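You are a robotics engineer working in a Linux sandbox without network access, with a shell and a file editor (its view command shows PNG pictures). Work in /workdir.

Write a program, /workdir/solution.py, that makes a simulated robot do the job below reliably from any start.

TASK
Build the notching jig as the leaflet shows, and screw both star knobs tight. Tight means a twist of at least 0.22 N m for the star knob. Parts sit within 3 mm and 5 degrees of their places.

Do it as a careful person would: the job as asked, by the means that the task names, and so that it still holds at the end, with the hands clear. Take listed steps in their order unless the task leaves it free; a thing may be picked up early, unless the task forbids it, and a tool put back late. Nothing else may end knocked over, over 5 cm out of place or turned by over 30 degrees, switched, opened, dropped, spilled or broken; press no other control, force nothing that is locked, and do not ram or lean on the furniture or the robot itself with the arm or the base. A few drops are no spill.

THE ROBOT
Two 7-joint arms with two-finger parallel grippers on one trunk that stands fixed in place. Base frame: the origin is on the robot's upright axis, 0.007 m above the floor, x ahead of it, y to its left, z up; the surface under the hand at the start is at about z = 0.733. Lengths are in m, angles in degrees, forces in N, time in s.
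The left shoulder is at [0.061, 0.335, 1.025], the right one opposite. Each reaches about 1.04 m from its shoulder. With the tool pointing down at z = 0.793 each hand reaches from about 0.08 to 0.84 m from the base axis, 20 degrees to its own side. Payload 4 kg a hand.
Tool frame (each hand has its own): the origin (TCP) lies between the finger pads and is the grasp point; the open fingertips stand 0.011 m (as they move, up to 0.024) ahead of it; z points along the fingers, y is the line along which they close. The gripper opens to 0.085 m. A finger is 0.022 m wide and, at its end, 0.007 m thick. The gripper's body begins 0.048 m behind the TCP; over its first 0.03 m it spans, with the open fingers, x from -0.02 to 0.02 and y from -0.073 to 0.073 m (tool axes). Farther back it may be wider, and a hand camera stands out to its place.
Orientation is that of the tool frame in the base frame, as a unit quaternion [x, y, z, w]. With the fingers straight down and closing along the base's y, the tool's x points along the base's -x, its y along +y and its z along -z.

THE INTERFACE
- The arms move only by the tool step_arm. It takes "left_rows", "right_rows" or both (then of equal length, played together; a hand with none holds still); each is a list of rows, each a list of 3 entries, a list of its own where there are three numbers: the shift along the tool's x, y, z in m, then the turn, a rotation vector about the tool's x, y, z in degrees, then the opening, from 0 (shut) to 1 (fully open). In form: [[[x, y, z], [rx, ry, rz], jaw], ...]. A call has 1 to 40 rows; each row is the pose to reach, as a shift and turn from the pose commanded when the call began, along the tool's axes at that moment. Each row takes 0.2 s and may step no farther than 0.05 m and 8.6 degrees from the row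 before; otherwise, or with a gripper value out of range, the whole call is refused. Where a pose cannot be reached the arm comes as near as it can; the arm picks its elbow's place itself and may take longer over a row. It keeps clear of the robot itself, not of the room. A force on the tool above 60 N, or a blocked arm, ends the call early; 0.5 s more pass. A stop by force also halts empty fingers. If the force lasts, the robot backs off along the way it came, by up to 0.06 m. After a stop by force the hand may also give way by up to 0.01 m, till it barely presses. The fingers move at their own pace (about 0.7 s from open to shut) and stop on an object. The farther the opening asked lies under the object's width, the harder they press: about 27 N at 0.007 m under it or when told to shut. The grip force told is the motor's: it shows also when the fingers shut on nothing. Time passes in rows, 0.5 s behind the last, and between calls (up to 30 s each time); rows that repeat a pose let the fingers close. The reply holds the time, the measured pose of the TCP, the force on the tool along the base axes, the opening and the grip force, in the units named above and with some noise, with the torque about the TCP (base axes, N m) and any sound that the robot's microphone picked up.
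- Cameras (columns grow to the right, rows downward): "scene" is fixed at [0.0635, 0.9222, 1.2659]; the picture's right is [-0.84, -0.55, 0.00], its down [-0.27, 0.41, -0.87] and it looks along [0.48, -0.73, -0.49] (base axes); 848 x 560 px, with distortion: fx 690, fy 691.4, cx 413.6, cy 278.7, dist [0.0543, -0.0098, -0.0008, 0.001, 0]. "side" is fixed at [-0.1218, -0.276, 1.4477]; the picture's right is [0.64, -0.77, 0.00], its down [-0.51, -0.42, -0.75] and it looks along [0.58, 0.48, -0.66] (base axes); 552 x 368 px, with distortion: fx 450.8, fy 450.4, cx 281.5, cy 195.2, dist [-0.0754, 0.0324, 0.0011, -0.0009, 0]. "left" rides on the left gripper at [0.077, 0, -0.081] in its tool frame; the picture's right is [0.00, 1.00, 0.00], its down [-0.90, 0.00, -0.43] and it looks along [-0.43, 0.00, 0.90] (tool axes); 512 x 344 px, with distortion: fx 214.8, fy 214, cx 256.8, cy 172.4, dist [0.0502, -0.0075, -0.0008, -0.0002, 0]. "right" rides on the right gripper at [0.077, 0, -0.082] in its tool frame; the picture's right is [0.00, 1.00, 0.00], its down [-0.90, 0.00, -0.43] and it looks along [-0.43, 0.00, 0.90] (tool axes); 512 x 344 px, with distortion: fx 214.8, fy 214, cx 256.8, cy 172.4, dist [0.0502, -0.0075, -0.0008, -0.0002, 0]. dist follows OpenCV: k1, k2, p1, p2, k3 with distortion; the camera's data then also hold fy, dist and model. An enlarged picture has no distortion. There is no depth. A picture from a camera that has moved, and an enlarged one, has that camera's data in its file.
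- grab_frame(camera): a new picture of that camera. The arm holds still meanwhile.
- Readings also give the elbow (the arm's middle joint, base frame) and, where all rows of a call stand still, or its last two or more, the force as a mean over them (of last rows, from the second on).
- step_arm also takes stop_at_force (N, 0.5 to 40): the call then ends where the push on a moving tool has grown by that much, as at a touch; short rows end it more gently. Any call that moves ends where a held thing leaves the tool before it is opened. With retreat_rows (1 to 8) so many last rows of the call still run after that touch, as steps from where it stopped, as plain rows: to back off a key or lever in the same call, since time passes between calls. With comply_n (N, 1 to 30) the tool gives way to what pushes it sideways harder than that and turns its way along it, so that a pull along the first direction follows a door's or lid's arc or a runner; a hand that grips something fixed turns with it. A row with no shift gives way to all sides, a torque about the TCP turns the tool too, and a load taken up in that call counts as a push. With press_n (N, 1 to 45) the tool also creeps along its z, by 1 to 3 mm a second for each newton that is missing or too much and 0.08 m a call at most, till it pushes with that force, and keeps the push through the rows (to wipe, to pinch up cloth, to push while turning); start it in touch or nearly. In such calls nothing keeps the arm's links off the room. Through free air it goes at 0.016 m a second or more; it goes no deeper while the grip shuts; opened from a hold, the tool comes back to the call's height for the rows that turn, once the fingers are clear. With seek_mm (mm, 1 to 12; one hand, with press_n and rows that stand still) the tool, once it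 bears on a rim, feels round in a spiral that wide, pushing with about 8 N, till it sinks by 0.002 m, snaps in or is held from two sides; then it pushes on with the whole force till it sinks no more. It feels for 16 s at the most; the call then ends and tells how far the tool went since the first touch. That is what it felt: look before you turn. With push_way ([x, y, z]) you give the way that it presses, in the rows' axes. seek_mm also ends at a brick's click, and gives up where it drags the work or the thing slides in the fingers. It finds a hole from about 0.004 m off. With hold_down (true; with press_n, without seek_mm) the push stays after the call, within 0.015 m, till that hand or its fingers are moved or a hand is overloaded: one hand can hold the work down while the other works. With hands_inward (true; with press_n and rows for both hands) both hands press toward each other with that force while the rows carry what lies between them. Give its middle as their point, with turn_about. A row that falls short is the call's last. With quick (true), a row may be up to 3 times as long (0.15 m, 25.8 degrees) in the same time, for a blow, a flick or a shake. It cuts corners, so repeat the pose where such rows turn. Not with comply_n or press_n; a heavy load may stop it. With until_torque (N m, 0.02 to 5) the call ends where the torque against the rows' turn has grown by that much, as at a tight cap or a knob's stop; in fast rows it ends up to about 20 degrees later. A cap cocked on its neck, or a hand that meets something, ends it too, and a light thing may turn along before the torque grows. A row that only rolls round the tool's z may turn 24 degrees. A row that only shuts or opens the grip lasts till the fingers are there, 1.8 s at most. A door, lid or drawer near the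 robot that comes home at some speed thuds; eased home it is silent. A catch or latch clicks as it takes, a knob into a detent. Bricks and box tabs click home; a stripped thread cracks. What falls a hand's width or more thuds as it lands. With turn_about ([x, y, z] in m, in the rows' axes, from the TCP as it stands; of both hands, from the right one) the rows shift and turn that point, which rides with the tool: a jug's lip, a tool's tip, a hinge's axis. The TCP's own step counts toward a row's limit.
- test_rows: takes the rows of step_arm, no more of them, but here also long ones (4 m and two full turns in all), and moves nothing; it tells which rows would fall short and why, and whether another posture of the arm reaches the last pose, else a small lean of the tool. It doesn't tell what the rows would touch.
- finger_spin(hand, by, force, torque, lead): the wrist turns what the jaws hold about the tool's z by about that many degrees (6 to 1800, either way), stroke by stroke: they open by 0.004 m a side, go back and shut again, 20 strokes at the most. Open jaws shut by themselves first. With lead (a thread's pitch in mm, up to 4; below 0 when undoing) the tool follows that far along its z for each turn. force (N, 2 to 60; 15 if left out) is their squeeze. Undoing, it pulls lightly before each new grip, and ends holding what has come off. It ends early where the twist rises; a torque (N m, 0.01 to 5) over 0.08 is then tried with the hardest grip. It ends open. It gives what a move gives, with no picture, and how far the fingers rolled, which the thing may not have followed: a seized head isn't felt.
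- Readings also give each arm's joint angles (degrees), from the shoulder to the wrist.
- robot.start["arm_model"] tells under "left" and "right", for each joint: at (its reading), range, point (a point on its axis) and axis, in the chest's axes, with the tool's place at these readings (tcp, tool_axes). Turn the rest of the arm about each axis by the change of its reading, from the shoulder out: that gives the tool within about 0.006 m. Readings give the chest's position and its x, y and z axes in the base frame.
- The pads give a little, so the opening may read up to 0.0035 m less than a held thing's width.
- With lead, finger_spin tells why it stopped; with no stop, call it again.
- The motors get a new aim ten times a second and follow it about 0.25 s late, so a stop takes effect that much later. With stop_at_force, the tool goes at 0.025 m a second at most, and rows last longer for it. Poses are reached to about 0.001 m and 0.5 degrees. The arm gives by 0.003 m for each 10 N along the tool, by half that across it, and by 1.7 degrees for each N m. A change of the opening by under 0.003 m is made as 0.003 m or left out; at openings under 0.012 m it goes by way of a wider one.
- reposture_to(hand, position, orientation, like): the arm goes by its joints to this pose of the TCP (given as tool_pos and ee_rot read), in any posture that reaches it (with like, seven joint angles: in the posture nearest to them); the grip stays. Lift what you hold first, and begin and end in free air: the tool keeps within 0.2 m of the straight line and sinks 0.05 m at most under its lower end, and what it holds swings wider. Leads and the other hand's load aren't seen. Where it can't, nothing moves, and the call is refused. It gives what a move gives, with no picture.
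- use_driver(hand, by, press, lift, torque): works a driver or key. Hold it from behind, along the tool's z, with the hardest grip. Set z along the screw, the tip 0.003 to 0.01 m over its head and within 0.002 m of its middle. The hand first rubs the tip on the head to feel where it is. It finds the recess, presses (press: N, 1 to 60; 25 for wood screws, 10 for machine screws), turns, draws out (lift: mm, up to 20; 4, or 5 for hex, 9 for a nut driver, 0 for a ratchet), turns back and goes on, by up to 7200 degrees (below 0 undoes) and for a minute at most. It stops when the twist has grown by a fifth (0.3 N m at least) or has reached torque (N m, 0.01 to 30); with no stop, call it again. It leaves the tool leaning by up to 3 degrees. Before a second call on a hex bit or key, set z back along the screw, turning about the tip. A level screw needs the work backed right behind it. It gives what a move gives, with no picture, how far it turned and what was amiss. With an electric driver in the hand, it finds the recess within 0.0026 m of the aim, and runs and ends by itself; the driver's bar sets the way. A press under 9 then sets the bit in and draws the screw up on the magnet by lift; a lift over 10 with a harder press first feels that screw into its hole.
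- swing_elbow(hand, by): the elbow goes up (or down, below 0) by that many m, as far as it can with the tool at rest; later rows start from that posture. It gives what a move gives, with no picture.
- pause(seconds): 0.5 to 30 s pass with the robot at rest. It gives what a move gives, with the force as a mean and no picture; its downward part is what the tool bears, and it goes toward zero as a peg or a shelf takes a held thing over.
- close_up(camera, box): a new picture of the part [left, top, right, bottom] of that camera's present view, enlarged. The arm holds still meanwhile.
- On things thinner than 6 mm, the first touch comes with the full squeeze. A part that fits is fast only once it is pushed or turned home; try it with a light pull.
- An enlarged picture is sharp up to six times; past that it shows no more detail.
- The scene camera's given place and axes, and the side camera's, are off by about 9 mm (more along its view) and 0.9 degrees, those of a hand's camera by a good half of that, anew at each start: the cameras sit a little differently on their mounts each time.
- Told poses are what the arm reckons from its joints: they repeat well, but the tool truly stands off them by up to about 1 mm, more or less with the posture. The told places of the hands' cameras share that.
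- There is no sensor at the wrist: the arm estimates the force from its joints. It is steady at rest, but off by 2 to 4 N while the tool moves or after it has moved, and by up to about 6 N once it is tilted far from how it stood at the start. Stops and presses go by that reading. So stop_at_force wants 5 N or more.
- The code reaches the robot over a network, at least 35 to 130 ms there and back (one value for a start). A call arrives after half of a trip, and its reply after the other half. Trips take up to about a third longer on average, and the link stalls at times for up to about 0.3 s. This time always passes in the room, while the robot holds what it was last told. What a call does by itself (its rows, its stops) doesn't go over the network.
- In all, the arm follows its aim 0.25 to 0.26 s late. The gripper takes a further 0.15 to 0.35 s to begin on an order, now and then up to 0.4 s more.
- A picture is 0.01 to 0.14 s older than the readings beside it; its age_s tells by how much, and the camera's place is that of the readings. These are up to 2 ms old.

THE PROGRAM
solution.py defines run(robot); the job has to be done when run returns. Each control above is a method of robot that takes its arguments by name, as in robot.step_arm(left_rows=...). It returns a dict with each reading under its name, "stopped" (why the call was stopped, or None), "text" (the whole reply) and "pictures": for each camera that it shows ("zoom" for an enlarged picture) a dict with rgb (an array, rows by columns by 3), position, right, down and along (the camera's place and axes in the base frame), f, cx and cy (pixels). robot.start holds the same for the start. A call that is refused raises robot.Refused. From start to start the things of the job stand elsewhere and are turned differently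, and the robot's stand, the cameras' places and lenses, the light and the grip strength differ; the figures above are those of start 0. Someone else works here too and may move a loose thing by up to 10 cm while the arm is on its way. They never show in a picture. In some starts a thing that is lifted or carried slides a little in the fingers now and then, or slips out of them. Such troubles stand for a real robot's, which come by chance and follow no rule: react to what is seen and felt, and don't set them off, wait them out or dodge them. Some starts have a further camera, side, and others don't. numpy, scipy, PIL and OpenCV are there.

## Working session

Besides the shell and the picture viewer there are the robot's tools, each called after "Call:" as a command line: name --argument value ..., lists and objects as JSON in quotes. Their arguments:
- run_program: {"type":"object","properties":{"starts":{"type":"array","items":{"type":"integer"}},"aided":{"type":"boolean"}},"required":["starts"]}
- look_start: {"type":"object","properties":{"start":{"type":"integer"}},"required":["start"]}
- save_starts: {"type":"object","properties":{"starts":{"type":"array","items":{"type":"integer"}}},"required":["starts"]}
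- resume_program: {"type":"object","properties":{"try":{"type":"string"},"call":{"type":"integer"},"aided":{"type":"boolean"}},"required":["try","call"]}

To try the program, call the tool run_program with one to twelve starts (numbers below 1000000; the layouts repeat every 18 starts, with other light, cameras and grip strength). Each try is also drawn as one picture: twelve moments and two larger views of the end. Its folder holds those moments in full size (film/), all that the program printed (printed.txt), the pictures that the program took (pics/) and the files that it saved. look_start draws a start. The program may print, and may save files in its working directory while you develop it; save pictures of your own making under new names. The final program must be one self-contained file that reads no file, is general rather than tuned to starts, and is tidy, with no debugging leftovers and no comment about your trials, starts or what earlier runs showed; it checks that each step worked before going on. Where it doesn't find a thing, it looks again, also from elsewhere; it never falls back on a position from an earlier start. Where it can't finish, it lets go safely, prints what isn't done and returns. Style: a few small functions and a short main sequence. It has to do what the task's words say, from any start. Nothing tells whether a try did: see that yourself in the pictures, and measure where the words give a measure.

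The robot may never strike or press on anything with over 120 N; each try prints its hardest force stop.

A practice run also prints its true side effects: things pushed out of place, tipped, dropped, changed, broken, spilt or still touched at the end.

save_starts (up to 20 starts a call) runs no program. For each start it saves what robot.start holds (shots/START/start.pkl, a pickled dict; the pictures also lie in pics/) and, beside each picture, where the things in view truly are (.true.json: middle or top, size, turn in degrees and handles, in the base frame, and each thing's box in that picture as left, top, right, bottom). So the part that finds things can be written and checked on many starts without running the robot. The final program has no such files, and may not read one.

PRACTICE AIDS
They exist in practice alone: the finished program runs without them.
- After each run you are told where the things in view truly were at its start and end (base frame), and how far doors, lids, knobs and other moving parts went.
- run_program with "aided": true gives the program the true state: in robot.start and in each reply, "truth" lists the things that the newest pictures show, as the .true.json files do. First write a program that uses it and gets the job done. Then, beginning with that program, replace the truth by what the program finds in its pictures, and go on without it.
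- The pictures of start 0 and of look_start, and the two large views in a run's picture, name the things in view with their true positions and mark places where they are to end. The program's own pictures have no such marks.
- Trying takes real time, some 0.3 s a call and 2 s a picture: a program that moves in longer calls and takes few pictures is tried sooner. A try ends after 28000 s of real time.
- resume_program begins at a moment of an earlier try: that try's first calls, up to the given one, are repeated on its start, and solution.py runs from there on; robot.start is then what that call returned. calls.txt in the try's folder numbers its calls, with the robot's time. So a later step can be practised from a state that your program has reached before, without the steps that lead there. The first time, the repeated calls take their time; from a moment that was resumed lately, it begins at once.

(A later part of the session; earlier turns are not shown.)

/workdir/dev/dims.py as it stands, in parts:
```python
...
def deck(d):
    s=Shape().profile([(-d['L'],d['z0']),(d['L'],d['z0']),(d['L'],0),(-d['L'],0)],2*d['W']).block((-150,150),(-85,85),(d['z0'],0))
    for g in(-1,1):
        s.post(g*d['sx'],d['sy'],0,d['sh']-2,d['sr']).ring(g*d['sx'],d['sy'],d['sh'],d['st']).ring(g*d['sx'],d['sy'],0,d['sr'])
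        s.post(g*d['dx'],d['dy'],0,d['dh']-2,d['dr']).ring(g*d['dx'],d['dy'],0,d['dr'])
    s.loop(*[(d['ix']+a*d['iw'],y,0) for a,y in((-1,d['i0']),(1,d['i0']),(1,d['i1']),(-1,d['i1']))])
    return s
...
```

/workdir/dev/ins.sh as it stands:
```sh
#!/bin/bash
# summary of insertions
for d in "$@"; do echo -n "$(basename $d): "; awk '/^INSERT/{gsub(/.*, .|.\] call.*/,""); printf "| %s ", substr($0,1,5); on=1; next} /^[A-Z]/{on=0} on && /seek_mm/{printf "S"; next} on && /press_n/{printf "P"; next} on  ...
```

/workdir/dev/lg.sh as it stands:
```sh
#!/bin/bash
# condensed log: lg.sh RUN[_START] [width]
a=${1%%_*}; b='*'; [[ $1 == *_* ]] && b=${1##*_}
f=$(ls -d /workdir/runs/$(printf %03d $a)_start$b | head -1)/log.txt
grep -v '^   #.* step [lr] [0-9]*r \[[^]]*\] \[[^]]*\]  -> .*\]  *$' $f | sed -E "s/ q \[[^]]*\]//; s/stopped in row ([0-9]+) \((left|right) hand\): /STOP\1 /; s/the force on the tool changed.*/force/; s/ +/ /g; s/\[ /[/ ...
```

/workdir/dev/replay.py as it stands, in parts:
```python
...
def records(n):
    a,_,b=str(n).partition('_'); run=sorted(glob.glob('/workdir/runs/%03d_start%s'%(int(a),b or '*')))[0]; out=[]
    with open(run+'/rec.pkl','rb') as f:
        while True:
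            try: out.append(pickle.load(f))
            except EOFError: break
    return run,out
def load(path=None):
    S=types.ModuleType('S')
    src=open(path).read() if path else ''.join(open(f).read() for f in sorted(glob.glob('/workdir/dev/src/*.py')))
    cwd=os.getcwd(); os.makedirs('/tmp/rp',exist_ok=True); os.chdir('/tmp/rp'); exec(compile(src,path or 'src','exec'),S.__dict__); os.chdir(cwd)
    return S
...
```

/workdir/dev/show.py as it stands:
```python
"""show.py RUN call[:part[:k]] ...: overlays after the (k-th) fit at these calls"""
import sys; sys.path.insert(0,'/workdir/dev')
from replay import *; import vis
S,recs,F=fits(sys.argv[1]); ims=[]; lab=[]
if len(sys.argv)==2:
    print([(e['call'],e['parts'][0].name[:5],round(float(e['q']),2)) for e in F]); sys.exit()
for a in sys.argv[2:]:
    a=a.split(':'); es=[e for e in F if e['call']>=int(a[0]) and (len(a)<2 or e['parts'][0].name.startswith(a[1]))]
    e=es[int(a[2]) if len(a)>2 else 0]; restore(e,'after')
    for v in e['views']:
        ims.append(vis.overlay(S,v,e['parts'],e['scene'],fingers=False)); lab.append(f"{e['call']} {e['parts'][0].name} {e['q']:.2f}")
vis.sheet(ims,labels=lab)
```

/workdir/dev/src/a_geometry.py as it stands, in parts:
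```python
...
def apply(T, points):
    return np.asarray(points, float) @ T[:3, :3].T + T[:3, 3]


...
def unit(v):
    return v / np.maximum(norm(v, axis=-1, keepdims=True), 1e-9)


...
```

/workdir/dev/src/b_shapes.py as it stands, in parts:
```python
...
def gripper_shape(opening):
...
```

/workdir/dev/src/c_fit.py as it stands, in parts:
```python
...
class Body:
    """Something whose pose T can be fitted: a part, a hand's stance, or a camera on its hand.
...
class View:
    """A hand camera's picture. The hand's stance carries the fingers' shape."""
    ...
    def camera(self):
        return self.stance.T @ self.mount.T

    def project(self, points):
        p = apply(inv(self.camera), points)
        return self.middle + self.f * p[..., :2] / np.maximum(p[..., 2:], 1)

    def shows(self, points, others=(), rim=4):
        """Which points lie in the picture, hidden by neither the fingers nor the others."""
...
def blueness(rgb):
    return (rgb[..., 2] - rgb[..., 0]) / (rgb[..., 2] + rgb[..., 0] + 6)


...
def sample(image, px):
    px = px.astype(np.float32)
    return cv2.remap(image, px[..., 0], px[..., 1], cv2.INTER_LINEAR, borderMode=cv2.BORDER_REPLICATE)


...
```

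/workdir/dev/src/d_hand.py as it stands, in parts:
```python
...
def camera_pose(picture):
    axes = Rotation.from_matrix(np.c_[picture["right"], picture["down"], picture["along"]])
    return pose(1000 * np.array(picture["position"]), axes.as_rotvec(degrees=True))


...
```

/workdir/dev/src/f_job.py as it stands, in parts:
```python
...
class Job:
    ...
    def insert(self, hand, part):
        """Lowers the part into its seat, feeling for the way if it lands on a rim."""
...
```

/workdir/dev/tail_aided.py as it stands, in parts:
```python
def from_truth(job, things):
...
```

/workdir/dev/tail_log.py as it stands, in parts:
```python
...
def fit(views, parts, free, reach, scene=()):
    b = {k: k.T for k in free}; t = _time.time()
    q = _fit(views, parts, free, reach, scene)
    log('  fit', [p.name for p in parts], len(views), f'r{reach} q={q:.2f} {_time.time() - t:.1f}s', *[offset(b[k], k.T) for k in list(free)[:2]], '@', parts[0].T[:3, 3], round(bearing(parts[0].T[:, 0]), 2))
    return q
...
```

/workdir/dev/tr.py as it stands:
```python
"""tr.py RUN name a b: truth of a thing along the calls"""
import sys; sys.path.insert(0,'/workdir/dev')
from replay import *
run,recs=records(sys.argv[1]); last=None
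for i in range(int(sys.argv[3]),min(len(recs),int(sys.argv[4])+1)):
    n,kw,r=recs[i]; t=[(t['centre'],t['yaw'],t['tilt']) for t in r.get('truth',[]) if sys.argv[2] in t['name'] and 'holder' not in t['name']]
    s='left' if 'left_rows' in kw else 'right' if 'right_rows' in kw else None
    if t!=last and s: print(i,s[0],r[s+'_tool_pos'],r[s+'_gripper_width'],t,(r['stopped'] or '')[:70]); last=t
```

```bash
cd /workdir; dev/ins.sh runs/022*; c(){ sed -E "s/ +/ /g; s/\[ /[/g; s/ \]/]/g; s/'//g" | cut -c1-210; }; for s in 12 16; do grep -A9 -m1 "^TIGHTEN" runs/022_start$s/log.txt | c; grep -B3 -A4 -m1 TROUBLE runs/022_start$s/log.txt | c; done; echo; grep -B10 -A8 -m1 TROUBLE runs/022_start10/log.txt | c
```

```text
022_start10: | index fS| fence l| washe l| washe l
022_start11: | index fS| fence l| washe l| washe l| stop  l| bridg l
022_start12: | index l| fence l| washe l| washe l
022_start13: | index fS| fence l| washe l| washe l| stop  fS| bridg fS
022_start14: 
022_start15: | index l| fence l| washe fS| washe l| stop  fS| bridg l
022_start16: | index fS| fence l| washe l| washe l
022_start17: | index l| fence l| washe l| washe l| stop  fS| bridg l
022_start7: | index l| fence l| washe l| washe l| stop  fS| bridg fS
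022_start8: | index f| fence l| washe l| washe l| stop  fS| bridg l
022_start9: | index l| fence l| washe l| washe l| stop  fS| bridg l
TIGHTEN [star knob] call 184
PLAN_TIGHTENING [star knob] call 184
 plan 1.14 left (array([126.67, -55.59, 40.5]), (np.float64(180.0), array([30., 0., -0.])))
 #185 t=300.9 step l 16r [-1.1 -0.25 3.34] [0.2 -0.4 -107.7] -> [316.3 186.6 880.2] F [0.8, -2.0, -0.5] Tz 0.0 w 50.4 0.0 q [13, 15, -19, 127, 7, 40, -45] 
 #186 t=301.9 step l 2r [0. -0. -0.] [0. 0. 0.] -> [315.9 186.5 880.1] F [0.9, -1.7, 0.1] Tz 0.03 w 50.4 0.0 q [13, 14, -19, 127, 7, 39, -45] 
 #187 t=305.9 step r 16r [-75.63 -452.37 107.96] [17.3 -6.4 -18.5] -> [491. -71. 950.1] F [0.0, -0.9, 0.4] Tz -0.17 w 0.0 33.0 q [12, 28, -13, 93, -14, 54, -27] 
 #188 t=308.9 step r 12r [52.46 -248.54 148.99] [11.5 -1. -11.6] -> [592. 196.3 882.] F [-1.2, -0.9, -0.5] Tz -0.03 w 0.0 33.1 q [29, 58, -15, 52, -14, 54, -29] 
 #189 t=310.6 step r 5r [-0.43 41.01 73.05] [0.3 -0. 0.] -> [591.8 197.2 798.1] F [-2.1, -0.6, 0.0] Tz -0.17 w 0.0 32.6 q [28, 64, -16, 56, -15, 45, -24] 
 #190 t=314.1 step r 15r [0.04 10.08 17.27] [0. -0. 0.] {stop_at_force: 8} -> [592.3 196.8 786.] F [-1.4, -2.1, 1.4] Tz -0.1 w 0.0 33.9 q [28, 65, -16, 56, -15, 44, -24] stopped in row 14 (right hand): the forc
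 #191 t=316.0 step r 6r [0. 0. 0.] [0. 0. -0.] {press_n: 20, hold_down: True} -> [592.4 197.1 785.8] F [-7.7, -9.0, 20.6] Tz 0.01 w 0.0 33.1 q [28, 65, -17, 57, -15, 43, -23] 
 #288 t=557.3 step l 3r [0. 0. 0.] [-0. 0. 0.] -> [319.1 182.7 836.] F [1.2, -1.4, -0.6] Tz 0.16 w 57.6 0.1 q [-4, 28, -44, 129, 33, 36, 45] 
 #289 t=559.7 step l 9r [-0.21 0.44 -40.] [-0. 0. -0.] -> [319.3 182.5 876.5] F [2.0, -1.1, -2.2] Tz -0.3 w 57.6 0.1 q [-10, 22, -50, 126, 26, 43, 52] 
 #290 t=562.9 step r 12r [0.22 -45.76 -76.61] [0. 0. -0.] -> [591.7 198.3 857.1] F [0.0, -0.6, -0.3] Tz -0.11 w 0.0 33.5 q [29, 60, -15, 53, -14, 51, -27] 
TROUBLE the right hands move ended early (out of reach) 290
 #291 t=564.7 step l 3r [0. -0. -0.] [0. 0. 0.] -> [319.6 182.7 876.2] F [2.0, -1.0, -2.1] Tz -0.29 w 67.7 0.1 q [-10, 22, -50, 126, 26, 43, 52] 
 #292 t=567.2 step l 9r [-0.18 0.26 -40.] [0. 0. 0.] -> [319.5 182.4 916.2] F [1.4, -2.2, 0.2] Tz 0.06 w 67.7 0.1 q [-16, 17, -56, 122, 19, 50, 59] 
 #293 t=568.6 step l 4r [-0. 0.01 -1.] [0. 0. 0.] -> [319.3 182.2 917.1] F [0.6, -1.4, -0.2] Tz 0.05 w 67.7 0.0 q [-16, 17, -56, 122, 19, 50, 59] 
 #294 t=570.5 step r 3r [0. -0. -0.] [0. -0. 0.] -> [591.7 198.3 857.] F [-0.1, -0.6, -0.2] Tz -0.12 w 15.9 0.2 q [29, 60, -15, 54, -14, 51, -27] 
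TIGHTEN [star knob] call 194
PLAN_TIGHTENING [star knob] call 194
 plan 1.44 left (array([121.93, -57.23, 37.61]), (np.float64(180.0), array([36.37, -21. , 0.])))
 #195 t=322.3 step l 16r [-0.91 2.84 1.74] [0.2 0. -109.6] -> [483.3 233.9 885.4] F [-0.2, -0.7, -0.2] Tz -0.17 w 49.2 0.0 q [14, 27, 2, 103, -2, 50, -40] 
 #196 t=324.4 step l 7r [-0.74 -0.56 0.54] [0. 0.1 -34.3] -> [482.4 234.1 884.8] F [-1.7, 0.2, -0.7] Tz -0.27 w 49.2 0.1 q [20, 28, 11, 103, -7, 50, -69] 
 #197 t=329.0 step r 16r [17.97 -462.02 102.56] [24.8 3.9 -17.5] -> [576. -108.5 956.3] F [0.3, -1.1, 0.7] Tz 0.1 w 0.0 31.5 q [-9, 32, -35, 92, 3, 41, -33] 
 #198 t=333.2 step r 13r [90.63 -242.06 198.03] [15.7 7. -12.1] -> [745.6 161. 885.1] F [-0.7, -1.8, 1.8] Tz 0.11 w 0.0 31.5 q [17, 65, -33, 49, 10, 34, -29] 
 #199 t=334.9 step r 5r [-27.8 49.59 62.81] [-0.1 0.3 0.1] -> [745.6 160.3 800.] F [1.0, -2.8, 0.9] Tz 0.28 w 0.0 31.6 q [17, 71, -32, 52, 10, 25, -27] 
 #200 t=337.8 step r 15r [-6.82 11.54 14.85] [0. 0. 0.] {stop_at_force: 8} -> [745.5 160.2 792.5] F [0.7, -2.4, 2.9] Tz 0.35 w 0.0 31.2 q [17, 72, -32, 52, 10, 24, -26] stopped in row 11 (right hand): the force
 #201 t=339.6 step r 6r [0. -0. -0.] [-0. -0. -0.] {press_n: 20, hold_down: True} -> [746.8 160.9 792.] F [-6.3, -8.0, 18.8] Tz 0.44 w 0.0 31.5 q [16, 72, -33, 53, 10, 23, -25] 
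 #303 t=582.1 step l 3r [0. 0. 0.] [-0. -0. 0.] -> [485.8 235. 842.6] F [-1.3, 1.0, 0.2] Tz -0.22 w 57.7 0.1 q [1, 33, -17, 105, 14, 44, 27] 
 #304 t=584.5 step l 9r [0.07 -0.21 -40.] [-0. -0. 0.] -> [486. 234.6 882.7] F [-2.0, 0.2, 0.3] Tz -0.05 w 57.7 0.1 q [0, 30, -18, 102, 12, 50, 29] 
 #305 t=587.6 step r 12r [30.33 -51.48 -64.62] [-0. 0. -0.] -> [745.9 161.7 861.7] F [-0.2, -1.5, 0.7] Tz 0.19 w 0.0 31.1 q [17, 66, -31, 51, 8, 31, -28] 
TROUBLE the right hands move ended early (out of reach) 305
 #306 t=589.2 step l 3r [0. 0. 0.] [-0. 0. 0.] -> [486.3 234.7 882.2] F [-2.0, 0.4, 0.3] Tz -0.04 w 67.7 0.1 q [0, 30, -18, 102, 12, 50, 29] 
 #307 t=591.7 step l 9r [-0.18 -0. -40.] [0. 0. -0.] -> [486.7 235.1 922.2] F [-0.8, -0.2, -0.6] Tz -0.11 w 67.7 0.1 q [-1, 26, -19, 98, 10, 57, 30] 
 #308 t=593.2 step l 4r [-0. -0. -1.] [0. 0. -0.] -> [486.6 234.8 923.1] F [-0.6, -0.2, -0.7] Tz -0.17 w 67.7 0.0 q [-1, 26, -20, 98, 10, 57, 30] 
 #309 t=594.8 step r 3r [-0. 0. 0.] [0. 0. -0.] -> [745.9 161.6 861.5] F [-0.1, -1.3, 0.5] Tz 0.2 w 15.9 0.1 q [17, 66, -31, 51, 8, 31, -28] 

 fit [deck] 2 r4 q=0.81 0.1s [-0.16 0.12 -0.01 0.02 0.01 0.] @ [482.85 295.32 742.26] -83.96
 fit [star knob] 2 r2 q=0.94 0.1s [0.1 0.35 -0.04 -0.01 0.01 -0.4] @ [553.79 177.38 813.68] -12.9
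 #328 t=598.5 step l 4r [0. 0. -1.] [0. 0. -0.] -> [554.7 177.1 882.7] F [-0.2, -0.6, 1.0] Tz -0.35 w 47.3 0.1 q [0, 41, -29, 85, 21, 60, 69] 
TIGHTEN [star knob] call 328
PLAN_TIGHTENING [star knob] call 328
 plan 1.51 left (array([-125.58, -59.47, 37.62]), (np.float64(-60.00000000000001), array([21. , -36.37, 0.])))
 #329 t=602.6 step l 16r [-0.63 1.52 2.87] [0.2 0.1 -109.7] -> [553.5 178. 880.2] F [0.0, 0.2, 1.3] Tz -0.22 w 50.3 0.0 q [17, 37, 0, 86, 0, 57, -24] 
 #330 t=604.7 step l 7r [-0.39 -0.34 0.89] [-0. 0.1 -34.3] -> [553.3 178.3 878.6] F [-1.8, 0.9, 3.4] Tz -0.06 w 50.3 0.1 q [22, 37, 9, 87, -6, 56, -53] 
 #331 t=609.5 step r 16r [-191.86 -416.19 91.96] [8.4 20.9 -74.1] -> [372.6 -44.3 967.8] F [-2.0, 0.2, 0.5] Tz 0.16 w 0.0 31.8 q [9, 13, -44, 116, 27, 38, -25] 
 #332 t=613.1 step r 16r [303.7 -306.75 179.3] [-17.9 13.6 -74.1] -> [410.4 373.5 884.7] F [-0.8, -0.4, -1.0] Tz 0.08 w 0.0 32.3 q [61, 60, -32, 59, 73, 54, 2] 
TROUBLE the right hands move ended early (out of reach) 332
 #333 t=614.8 step l 3r [0. -0. 0.] [-0. 0. -0.] -> [553.3 178.3 878.7] F [-1.6, 1.6, 3.2] Tz -0.16 w 60.4 0.0 q [22, 37, 9, 87, -6, 56, -53] 
 #334 t=617.2 step l 9r [0.17 0.23 -40.] [0. -0. 0.] -> [552.9 178.4 918.6] F [0.7, 2.1, 0.2] Tz -0.24 w 60.4 0.0 q [22, 34, 9, 84, -6, 62, -54] 
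 #335 t=618.7 step l 4r [0. 0.01 -1.] [0. -0. 0.] -> [552.9 178.4 919.9] F [-0.2, 1.6, -0.5] Tz -0.34 w 60.4 0.1 q [22, 34, 9, 84, -6, 62, -54] 
 #336 t=621.3 step r 3r [0. 0. -0.] [-0. 0. -0.] -> [410.3 373. 885.] F [-1.4, -0.3, -0.7] Tz 0.01 w 16.0 0.0 q [61, 60, -32, 60, 73, 54, 1] 
 #337 t=622.9 step r 9r [2.9 25.61 -30.59] [-0. 0. 0.] -> [409.4 373.4 897.4] F [-0.7, 0.4, -1.7] Tz -0.12 w 16.0 0.1 q [61, 59, -32, 59, 72, 55, 3] 
```

```bash
cd /workdir && python3 dev/tr.py 22_7 bridge 468 474; echo; python3 dev/tr.py 22_8 index 44 50; echo; python3 dev/tr.py 22_8 bridge 510 516; echo; python3 dev/tr.py 22_14 index 42 50; echo; python3 dev/tr.py 22_15 bridge 480 490;  python3 dev/tr.py 22_15 bridge 516 523; echo; python3 dev/tr.py 22_17 fence 60 73; python3 dev/tr.py 22_17 knob 335 342
```

```text
469 l [0.3841, 0.527, 0.7645] 0.0303 [([0.383, 0.526, 0.751], -160.0, 0)] 
470 l [0.3839, 0.527, 0.7647] 0.018 [([0.382, 0.526, 0.751], -160.0, 0)] 
472 l [0.3847, 0.5269, 0.8723] 0.0 [([0.384, 0.526, 0.751], -159.0, 0)] stopped in row 13 (left hand): the held thing left the tool; the comma

44 l [0.3742, -0.027, 0.7762] 0.0244 [([0.375, -0.027, 0.753], 69.0, 0)] 
45 l [0.3741, -0.0272, 0.7763] 0.0059 [([0.374, -0.027, 0.753], 69.0, 1)] 
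47 l [0.3743, -0.0267, 0.8842] 0.0059 [([0.374, -0.027, 0.861], 69.0, 1)] 
48 l [0.3788, 0.0514, 0.8842] 0.0 [([0.378, 0.052, 0.767], 6.0, 0)] stopped in row 11 (left hand): the held thing left the tool; the comma

511 l [0.5019, 0.4519, 0.7747] 0.0297 [([0.502, 0.452, 0.763], -12.0, 0)] 
514 l [0.5017, 0.452, 0.8749] 0.0 [([0.506, 0.469, 0.763], -6.0, 0)] stopped in row 11 (left hand): the held thing left the tool; the comma

43 l [0.3156, -0.0883, 0.7673] 0.0239 [([0.316, -0.088, 0.745], 161.0, 0)] 
46 l [0.3156, -0.0882, 0.8757] 0.006 [([0.316, -0.088, 0.853], 161.0, 0)] 
47 l [0.4234, -0.0206, 0.8745] 0.0 [([0.354, -0.06, 0.739], -137.0, 90)] stopped in row 5 (left hand): the held thing left the tool; the comman

481 l [0.4709, 0.5275, 0.8159] 0.0296 [([0.47, 0.528, 0.761], 1.0, 0)] 
516 l [0.4713, 0.528, 0.8153] 0.0313 [([0.47, 0.528, 0.761], 1.0, 0)] 
518 l [0.4714, 0.5279, 0.7749] 0.0181 [([0.47, 0.528, 0.762], 1.0, 0)] 
520 l [0.4711, 0.5279, 0.884] 0.0181 [([0.47, 0.528, 0.87], 1.0, 0)] 
521 l [0.4374, 0.4248, 0.8835] 0.0 [([0.451, 0.474, 0.761], -14.0, 0)] stopped in row 5 (left hand): the held thing left the tool; the comman

60 l [0.3255, 0.3045, 0.8293] 0.0161 [([0.463, 0.482, 0.772], 2.0, 0)] 
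70 l [0.4631, 0.4828, 0.7936] 0.0199 [([0.463, 0.483, 0.772], 2.0, 0)] 
335 r [0.3326, -0.328, 1.0109] 0.057 [([0.348, 0.128, 0.819], -42.0, 0), ([0.43, 0.0, 0.754], 140.0, 0)] 
339 l [0.4319, -0.0014, 0.8017] 0.0497 [([0.348, 0.128, 0.819], -42.0, 0), ([0.446, -0.053, 0.754], 140.0, 0)] 
```

```bash
cd /workdir && cat dev/vis.py && python3 - <<'EOF'
import sys; sys.path.insert(0,'dev')
from replay import *
import pickle
out={}
for n in ['19_0']+['21_%d'%i for i in range(1,7)]+['22_%d'%i for i in range(7,18)]:
    run,recs=records(n)
    z=[(kw['camera'],r) for nm,kw,r in recs[:40] if nm=='close_up']
    out[n]=(recs[0][2],z[:14])
p=z[0][1]['pictures']['zoom']; print(p['rgb'].shape,p['f'],p['cx'],p['cy']); p=z[8][1]['pictures']['zoom']; print(p['rgb'].shape,p['f'],p['cx'],p['cy'])
pickle.dump(out,open('/tmp/sv.pkl','wb'))
from PIL import Image
im=Image.new('RGB',(512*3,344*4))
for j,n in enumerate(['22_16','22_13']):
    for i,(s,r) in enumerate(out[n][1][:6]):
        im.paste(Image.fromarray(r['pictures']['zoom']['rgb']).resize((512,344)),(512*(i%3),344*(2*j+i//3)))
im.save('pics/a.png')
EOF
python3 dev/show.py 22_17 71:fence; cp pics/a.png pics/b.png
```

```text
import numpy as np, cv2
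from numpy.linalg import inv
def overlay(S,view,parts,scene=(),up=1,fingers=True):
    im=np.clip(view.rgb,0,255).astype(np.uint8)
    if up!=1: im=cv2.resize(im,None,fx=up,fy=up,interpolation=cv2.INTER_CUBIC)
    im=np.ascontiguousarray(im)
    for p in parts:
        e=S.Edges(view,p,(*parts,*scene),1)
        if not len(e.points): continue
        miss,merit=e.match(0.3)
        ok=(abs(miss)<np.maximum(1,0.3*e.scale))&(merit>0.15)
        for (u,v),o in zip((e.px+0.5)*up-0.5,ok):
            u,v=int(round(u)),int(round(v))
            im[v,u]=(0,255,0) if o else (255,0,255)
    if fingers:
        for c in view.stance.shape.corners:
            w=S.apply(view.stance.T,c)
            px=((view.project(w)+0.5)*up).clip(-5000,5000).astype(np.int32)
            cv2.polylines(im,[cv2.convexHull(px)],True,(255,255,0),1)
    return im
def sheet(ims,out='/workdir/pics/a.png',cols=3,labels=None):
    h,w=ims[0].shape[:2]; rows=(len(ims)+cols-1)//cols
    a=np.zeros((h*rows,w*cols,3),np.uint8)
    for i,im in enumerate(ims):
        im=np.ascontiguousarray(im)
        if labels: cv2.putText(im,str(labels[i]),(3,12),0,0.45,(255,255,0))
        a[(i//cols)*h:(i//cols)*h+im.shape[0],(i%cols)*w:(i%cols)*w+im.shape[1]]=im[:h,:w]
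    cv2.imwrite(out,a[...,::-1])
(346, 512, 3) 221.0 256.5 172.8
(346, 512, 3) 270.1 267.5 211.2
T the fence is not where it was expected 71
SLID fence [-0.56 -0.11 -0.57 -0.1  -0.2  -0.15] 107
TW 0.62; T the star knob is not where it was expected 340
TW 0.59; 
```

```bash
cd /workdir && python3 - <<'EOF'
import pickle
out=pickle.load(open('/tmp/sv.pkl','rb'))
from PIL import Image
im=Image.new('RGB',(512*3,344*4))
for j,n in enumerate(['22_16','22_13']):
    for i,(s,r) in enumerate(out[n][1][:6]):
        im.paste(Image.fromarray(r['pictures']['zoom']['rgb']).resize((512,344)),(512*(i%3),344*(2*j+i//3)))
im.save('pics/a.png')
EOF
```

```text
(no output)
```

View /workdir/pics/a.png

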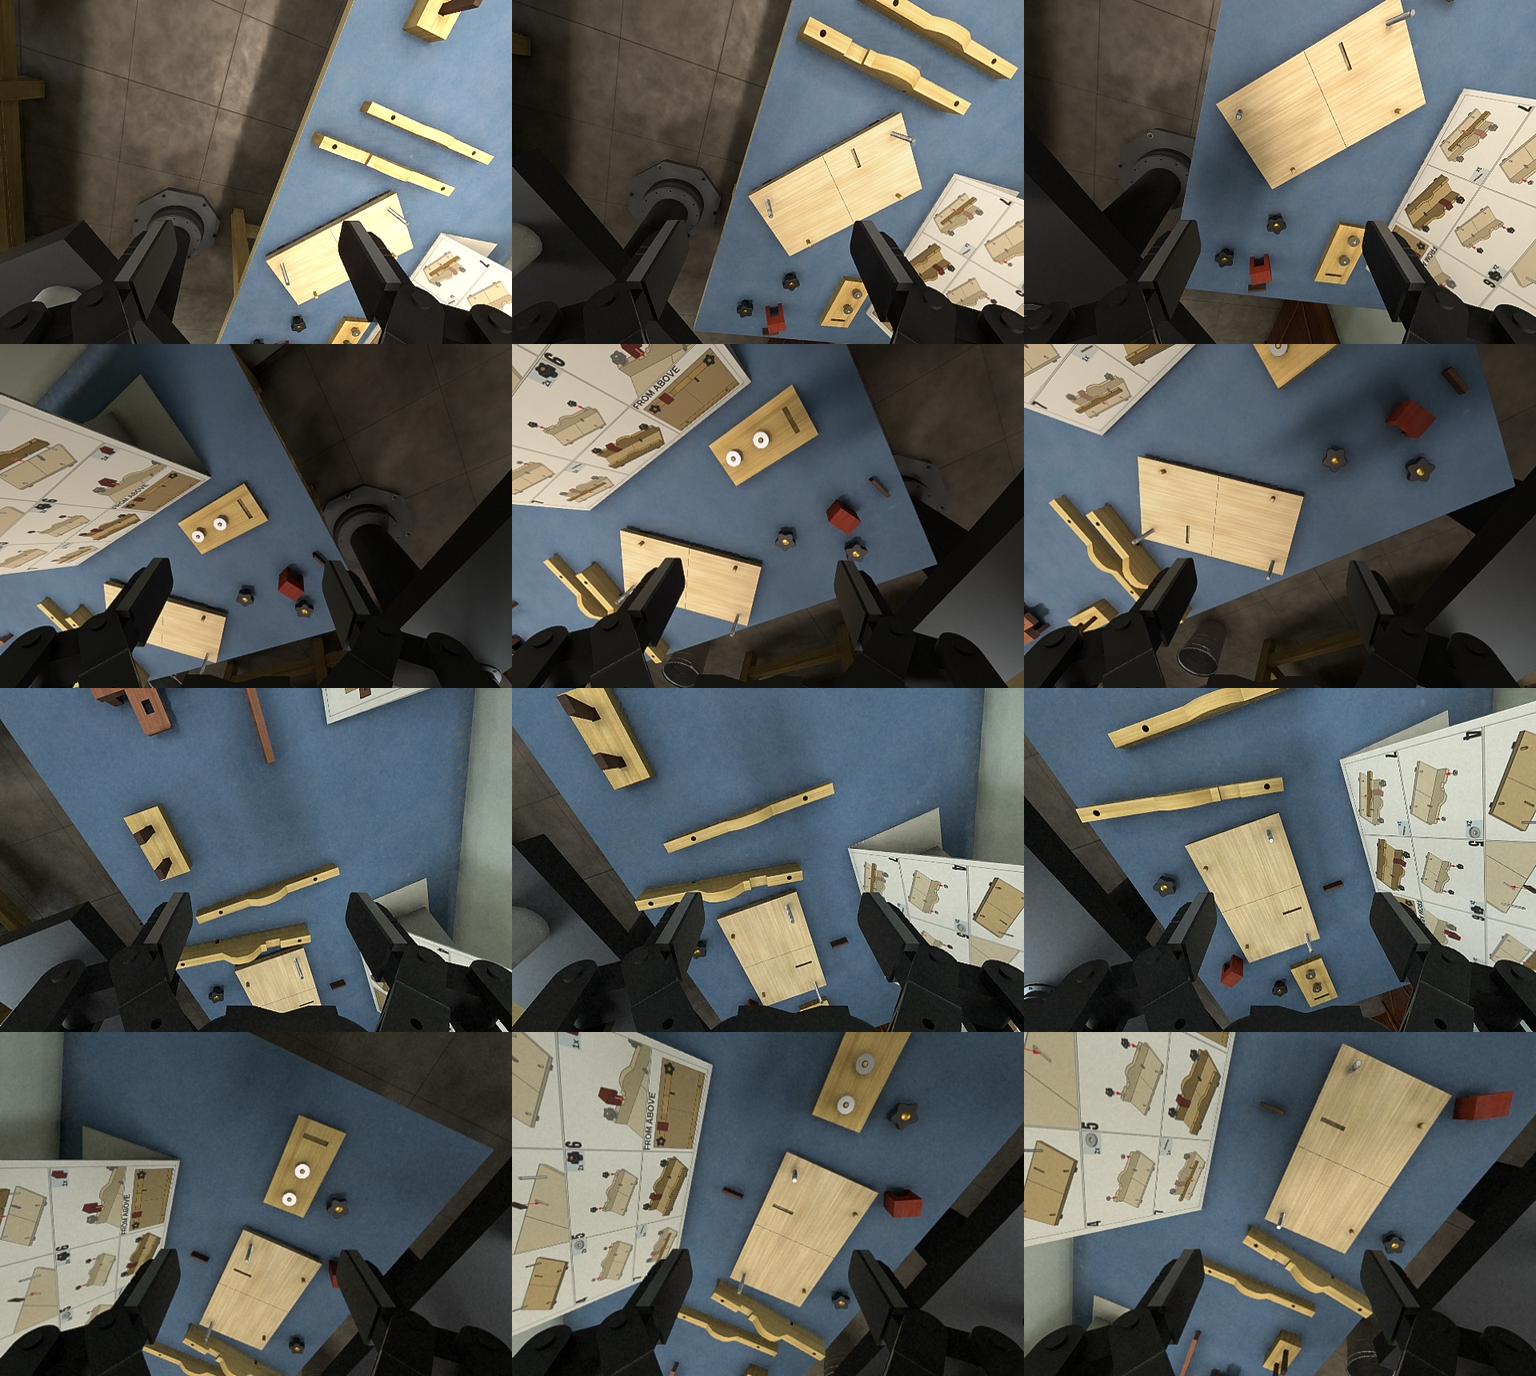

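View /workdir/pics/b.png

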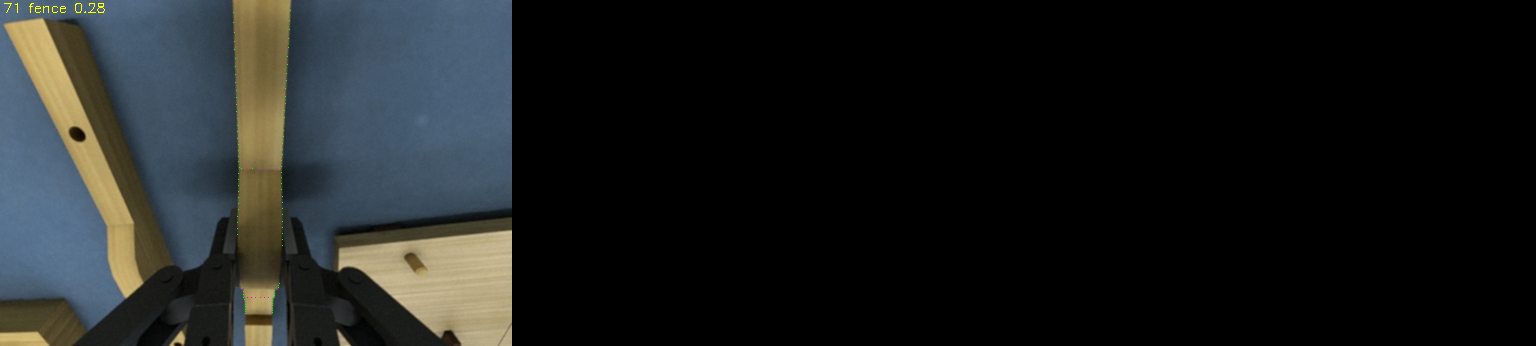

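```bash
cd /workdir
cat > dev/sv.py <<'EOF'
"""survey views of the recorded runs, with true poses"""
import sys; sys.path.insert(0,'/workdir/dev')
from replay import *
S=load(); exec(open('/workdir/dev/truth.py').read(),S.__dict__)
DATA=pickle.load(open('/workdir/dev/sv.pkl','rb'))
def setup(n,count=6):
    start,z=DATA[n]; R=types.SimpleNamespace(start=start,Refused=Exception); job=S.Job(R); true=S.Job(R); views=[]; things=list(start['truth'])
    for side,r in z[:count]:
        h=job.hands[side=='right']; p=r['pictures']['zoom']
        views.append(S.View(p,S.Body(S.camera_pose(p)@np.linalg.inv(h.told_mount),S.gripper_shape(85)),h.mount)); things+=r['truth']
    S.from_truth(true,things)
    return job,true,views,things
EOF
cp /tmp/sv.pkl dev/sv.pkl; sed -n '2,12p' dev/tail_aided.py > dev/truth.py; python3 - <<'EOF'
import sys; sys.path.insert(0,'dev')
from sv import *
import collections
np.set_printoptions(precision=2,suppress=True)
st=collections.defaultdict(list)
pts={'deck':[(x,y,20) for x in(-100,-40,90) for y in (-30,10)],'washer holder':[(28,0,14),(-25,25,14),(30,-20,14)],'index block':[(-5,0,10),(0,0,10),(5,0,10)],'fence':[(90,0,30),(-100,0,30),(0,0,40)],
'bridge':[(70,0,15),(-70,0,15),(0,0,20)],'washer':[(7,0,3),(-7,0,3),(0,7,3),(0,-7,3),(5,5,3)],'star knob':[(11,0,20),(-11,0,20),(0,11,20),(0,-11,20),(8,8,20)],'stop block':[(0,0,40),(8,0,40),(-8,0,40)]}
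for n in DATA:
    job,true,views,_=setup(n)
    for p in true.scene:
        if p.name not in pts: continue
        for v in views:
            T=p.T
            if not v.shows(p.corners,[b for b in true.scene if b is not p and b.name not in('washer holder','washer')]).mean()>0.9: continue
            S.fit([v],[p],{p:(10,10,.1,.05,.05,1)},6); w=S.apply(p.T,pts[p.name]); p.T=T
            c=np.median(S.sample(v.rgb,v.project(w)[None])[0],axis=0)
            tb=np.median(v.rgb[S.blueness(v.rgb)>0.12][:,1])
            st[p.name].append((S.blueness(c),(c[0]-c[1])/(c[0]+c[1]+6),c[1]/tb,c[0]/tb))
for k,v in st.items(): print(k,len(v)); print(np.percentile(v,[1,5,50,95,99],axis=0).T)
EOF
```

```text
deck 33
[[-0.19 -0.18 -0.17 -0.1  -0.09]
 [-0.    0.    0.05  0.06  0.06]
 [ 1.82  1.84  1.99  2.25  2.28]
 [ 1.91  1.97  2.17  2.5   2.52]]
washer holder 69
[[-0.34 -0.33 -0.31 -0.29 -0.27]
 [ 0.07  0.07  0.08  0.09  0.09]
 [ 1.21  1.32  1.52  1.75  1.78]
 [ 1.44  1.54  1.79  2.05  2.13]]
index block 69
[[-0.43 -0.37 -0.18 -0.01  0.12]
 [-0.07  0.01  0.11  0.19  0.21]
 [ 0.14  0.17  0.48  0.76  0.79]
 [ 0.23  0.25  0.58  0.92  0.94]]
fence 43
[[-0.38 -0.37 -0.28 -0.2  -0.14]
 [-0.02  0.02  0.07  0.09  0.09]
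 [ 0.78  0.84  1.73  1.97  2.06]
 [ 0.92  0.98  1.99  2.23  2.32]]
washer 146
[[-0.29 -0.25 -0.1   0.    0.02]
 [-0.03 -0.02  0.02  0.07  0.08]
 [ 0.62  0.7   1.35  2.8   3.23]
 [ 0.67  0.76  1.46  2.84  3.39]]
star knob 120
[[-0.18 -0.13 -0.    0.1   0.2 ]
 [-0.12 -0.09 -0.01  0.03  0.05]
 [ 0.34  0.37  0.64  0.84  0.93]
 [ 0.26  0.34  0.63  0.84  0.94]]
stop block 57
[[-0.54 -0.51 -0.47 -0.45 -0.44]
 [ 0.35  0.35  0.37  0.4   0.42]
 [ 0.34  0.42  0.57  0.71  0.75]
 [ 0.77  0.99  1.3   1.6   1.71]]
bridge 25
[[-0.31 -0.3  -0.28 -0.22 -0.12]
 [-0.02  0.04  0.07  0.07  0.08]
 [ 1.32  1.59  1.71  1.84  1.86]
 [ 1.45  1.57  1.95  2.12  2.15]]
```

```bash
cd /workdir && python3 - <<'EOF'
import sys,time; sys.path.insert(0,'dev')
from sv import *
import cv2
ims=[]
for n in ['22_16','22_13','21_3','21_6']:
    job,true,views,_=setup(n)
    X,Y=np.mgrid[100:1060:2,-500:900:2]; t=time.time()
    P=np.stack([X,Y,np.full(X.shape,true.deck.T[2,3]+15)],-1).astype(float)
    acc=np.zeros(X.shape+(3,)); W=np.zeros(X.shape)+1e-6
    for v in views:
        seen=v.shows(P[::4,::4].reshape(-1,3)).reshape(P[::4,::4].shape[:2])
        seen=cv2.resize(cv2.erode(seen.astype(np.uint8),np.ones((3,3))),X.shape[::-1],interpolation=cv2.INTER_NEAREST)
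        c=S.sample(v.rgb,v.project(P)); tb=np.median(v.rgb[S.blueness(v.rgb)>0.12][:,1])
        w=seen*S.unit(v.camera[:3,3]-P)[...,2]**6
        acc+=c*(92/tb)*w[...,None]; W+=w
    print(time.time()-t)
    ims.append((acc/W[...,None]).clip(0,255).astype(np.uint8)[::-1,::-1])
cv2.imwrite('pics/a.png',np.vstack([np.hstack(ims[:2]),np.hstack(ims[2:])])[...,::-1])
EOF
```

```text
0.27223896980285645
0.23826384544372559
0.2253279685974121
0.23328399658203125
```

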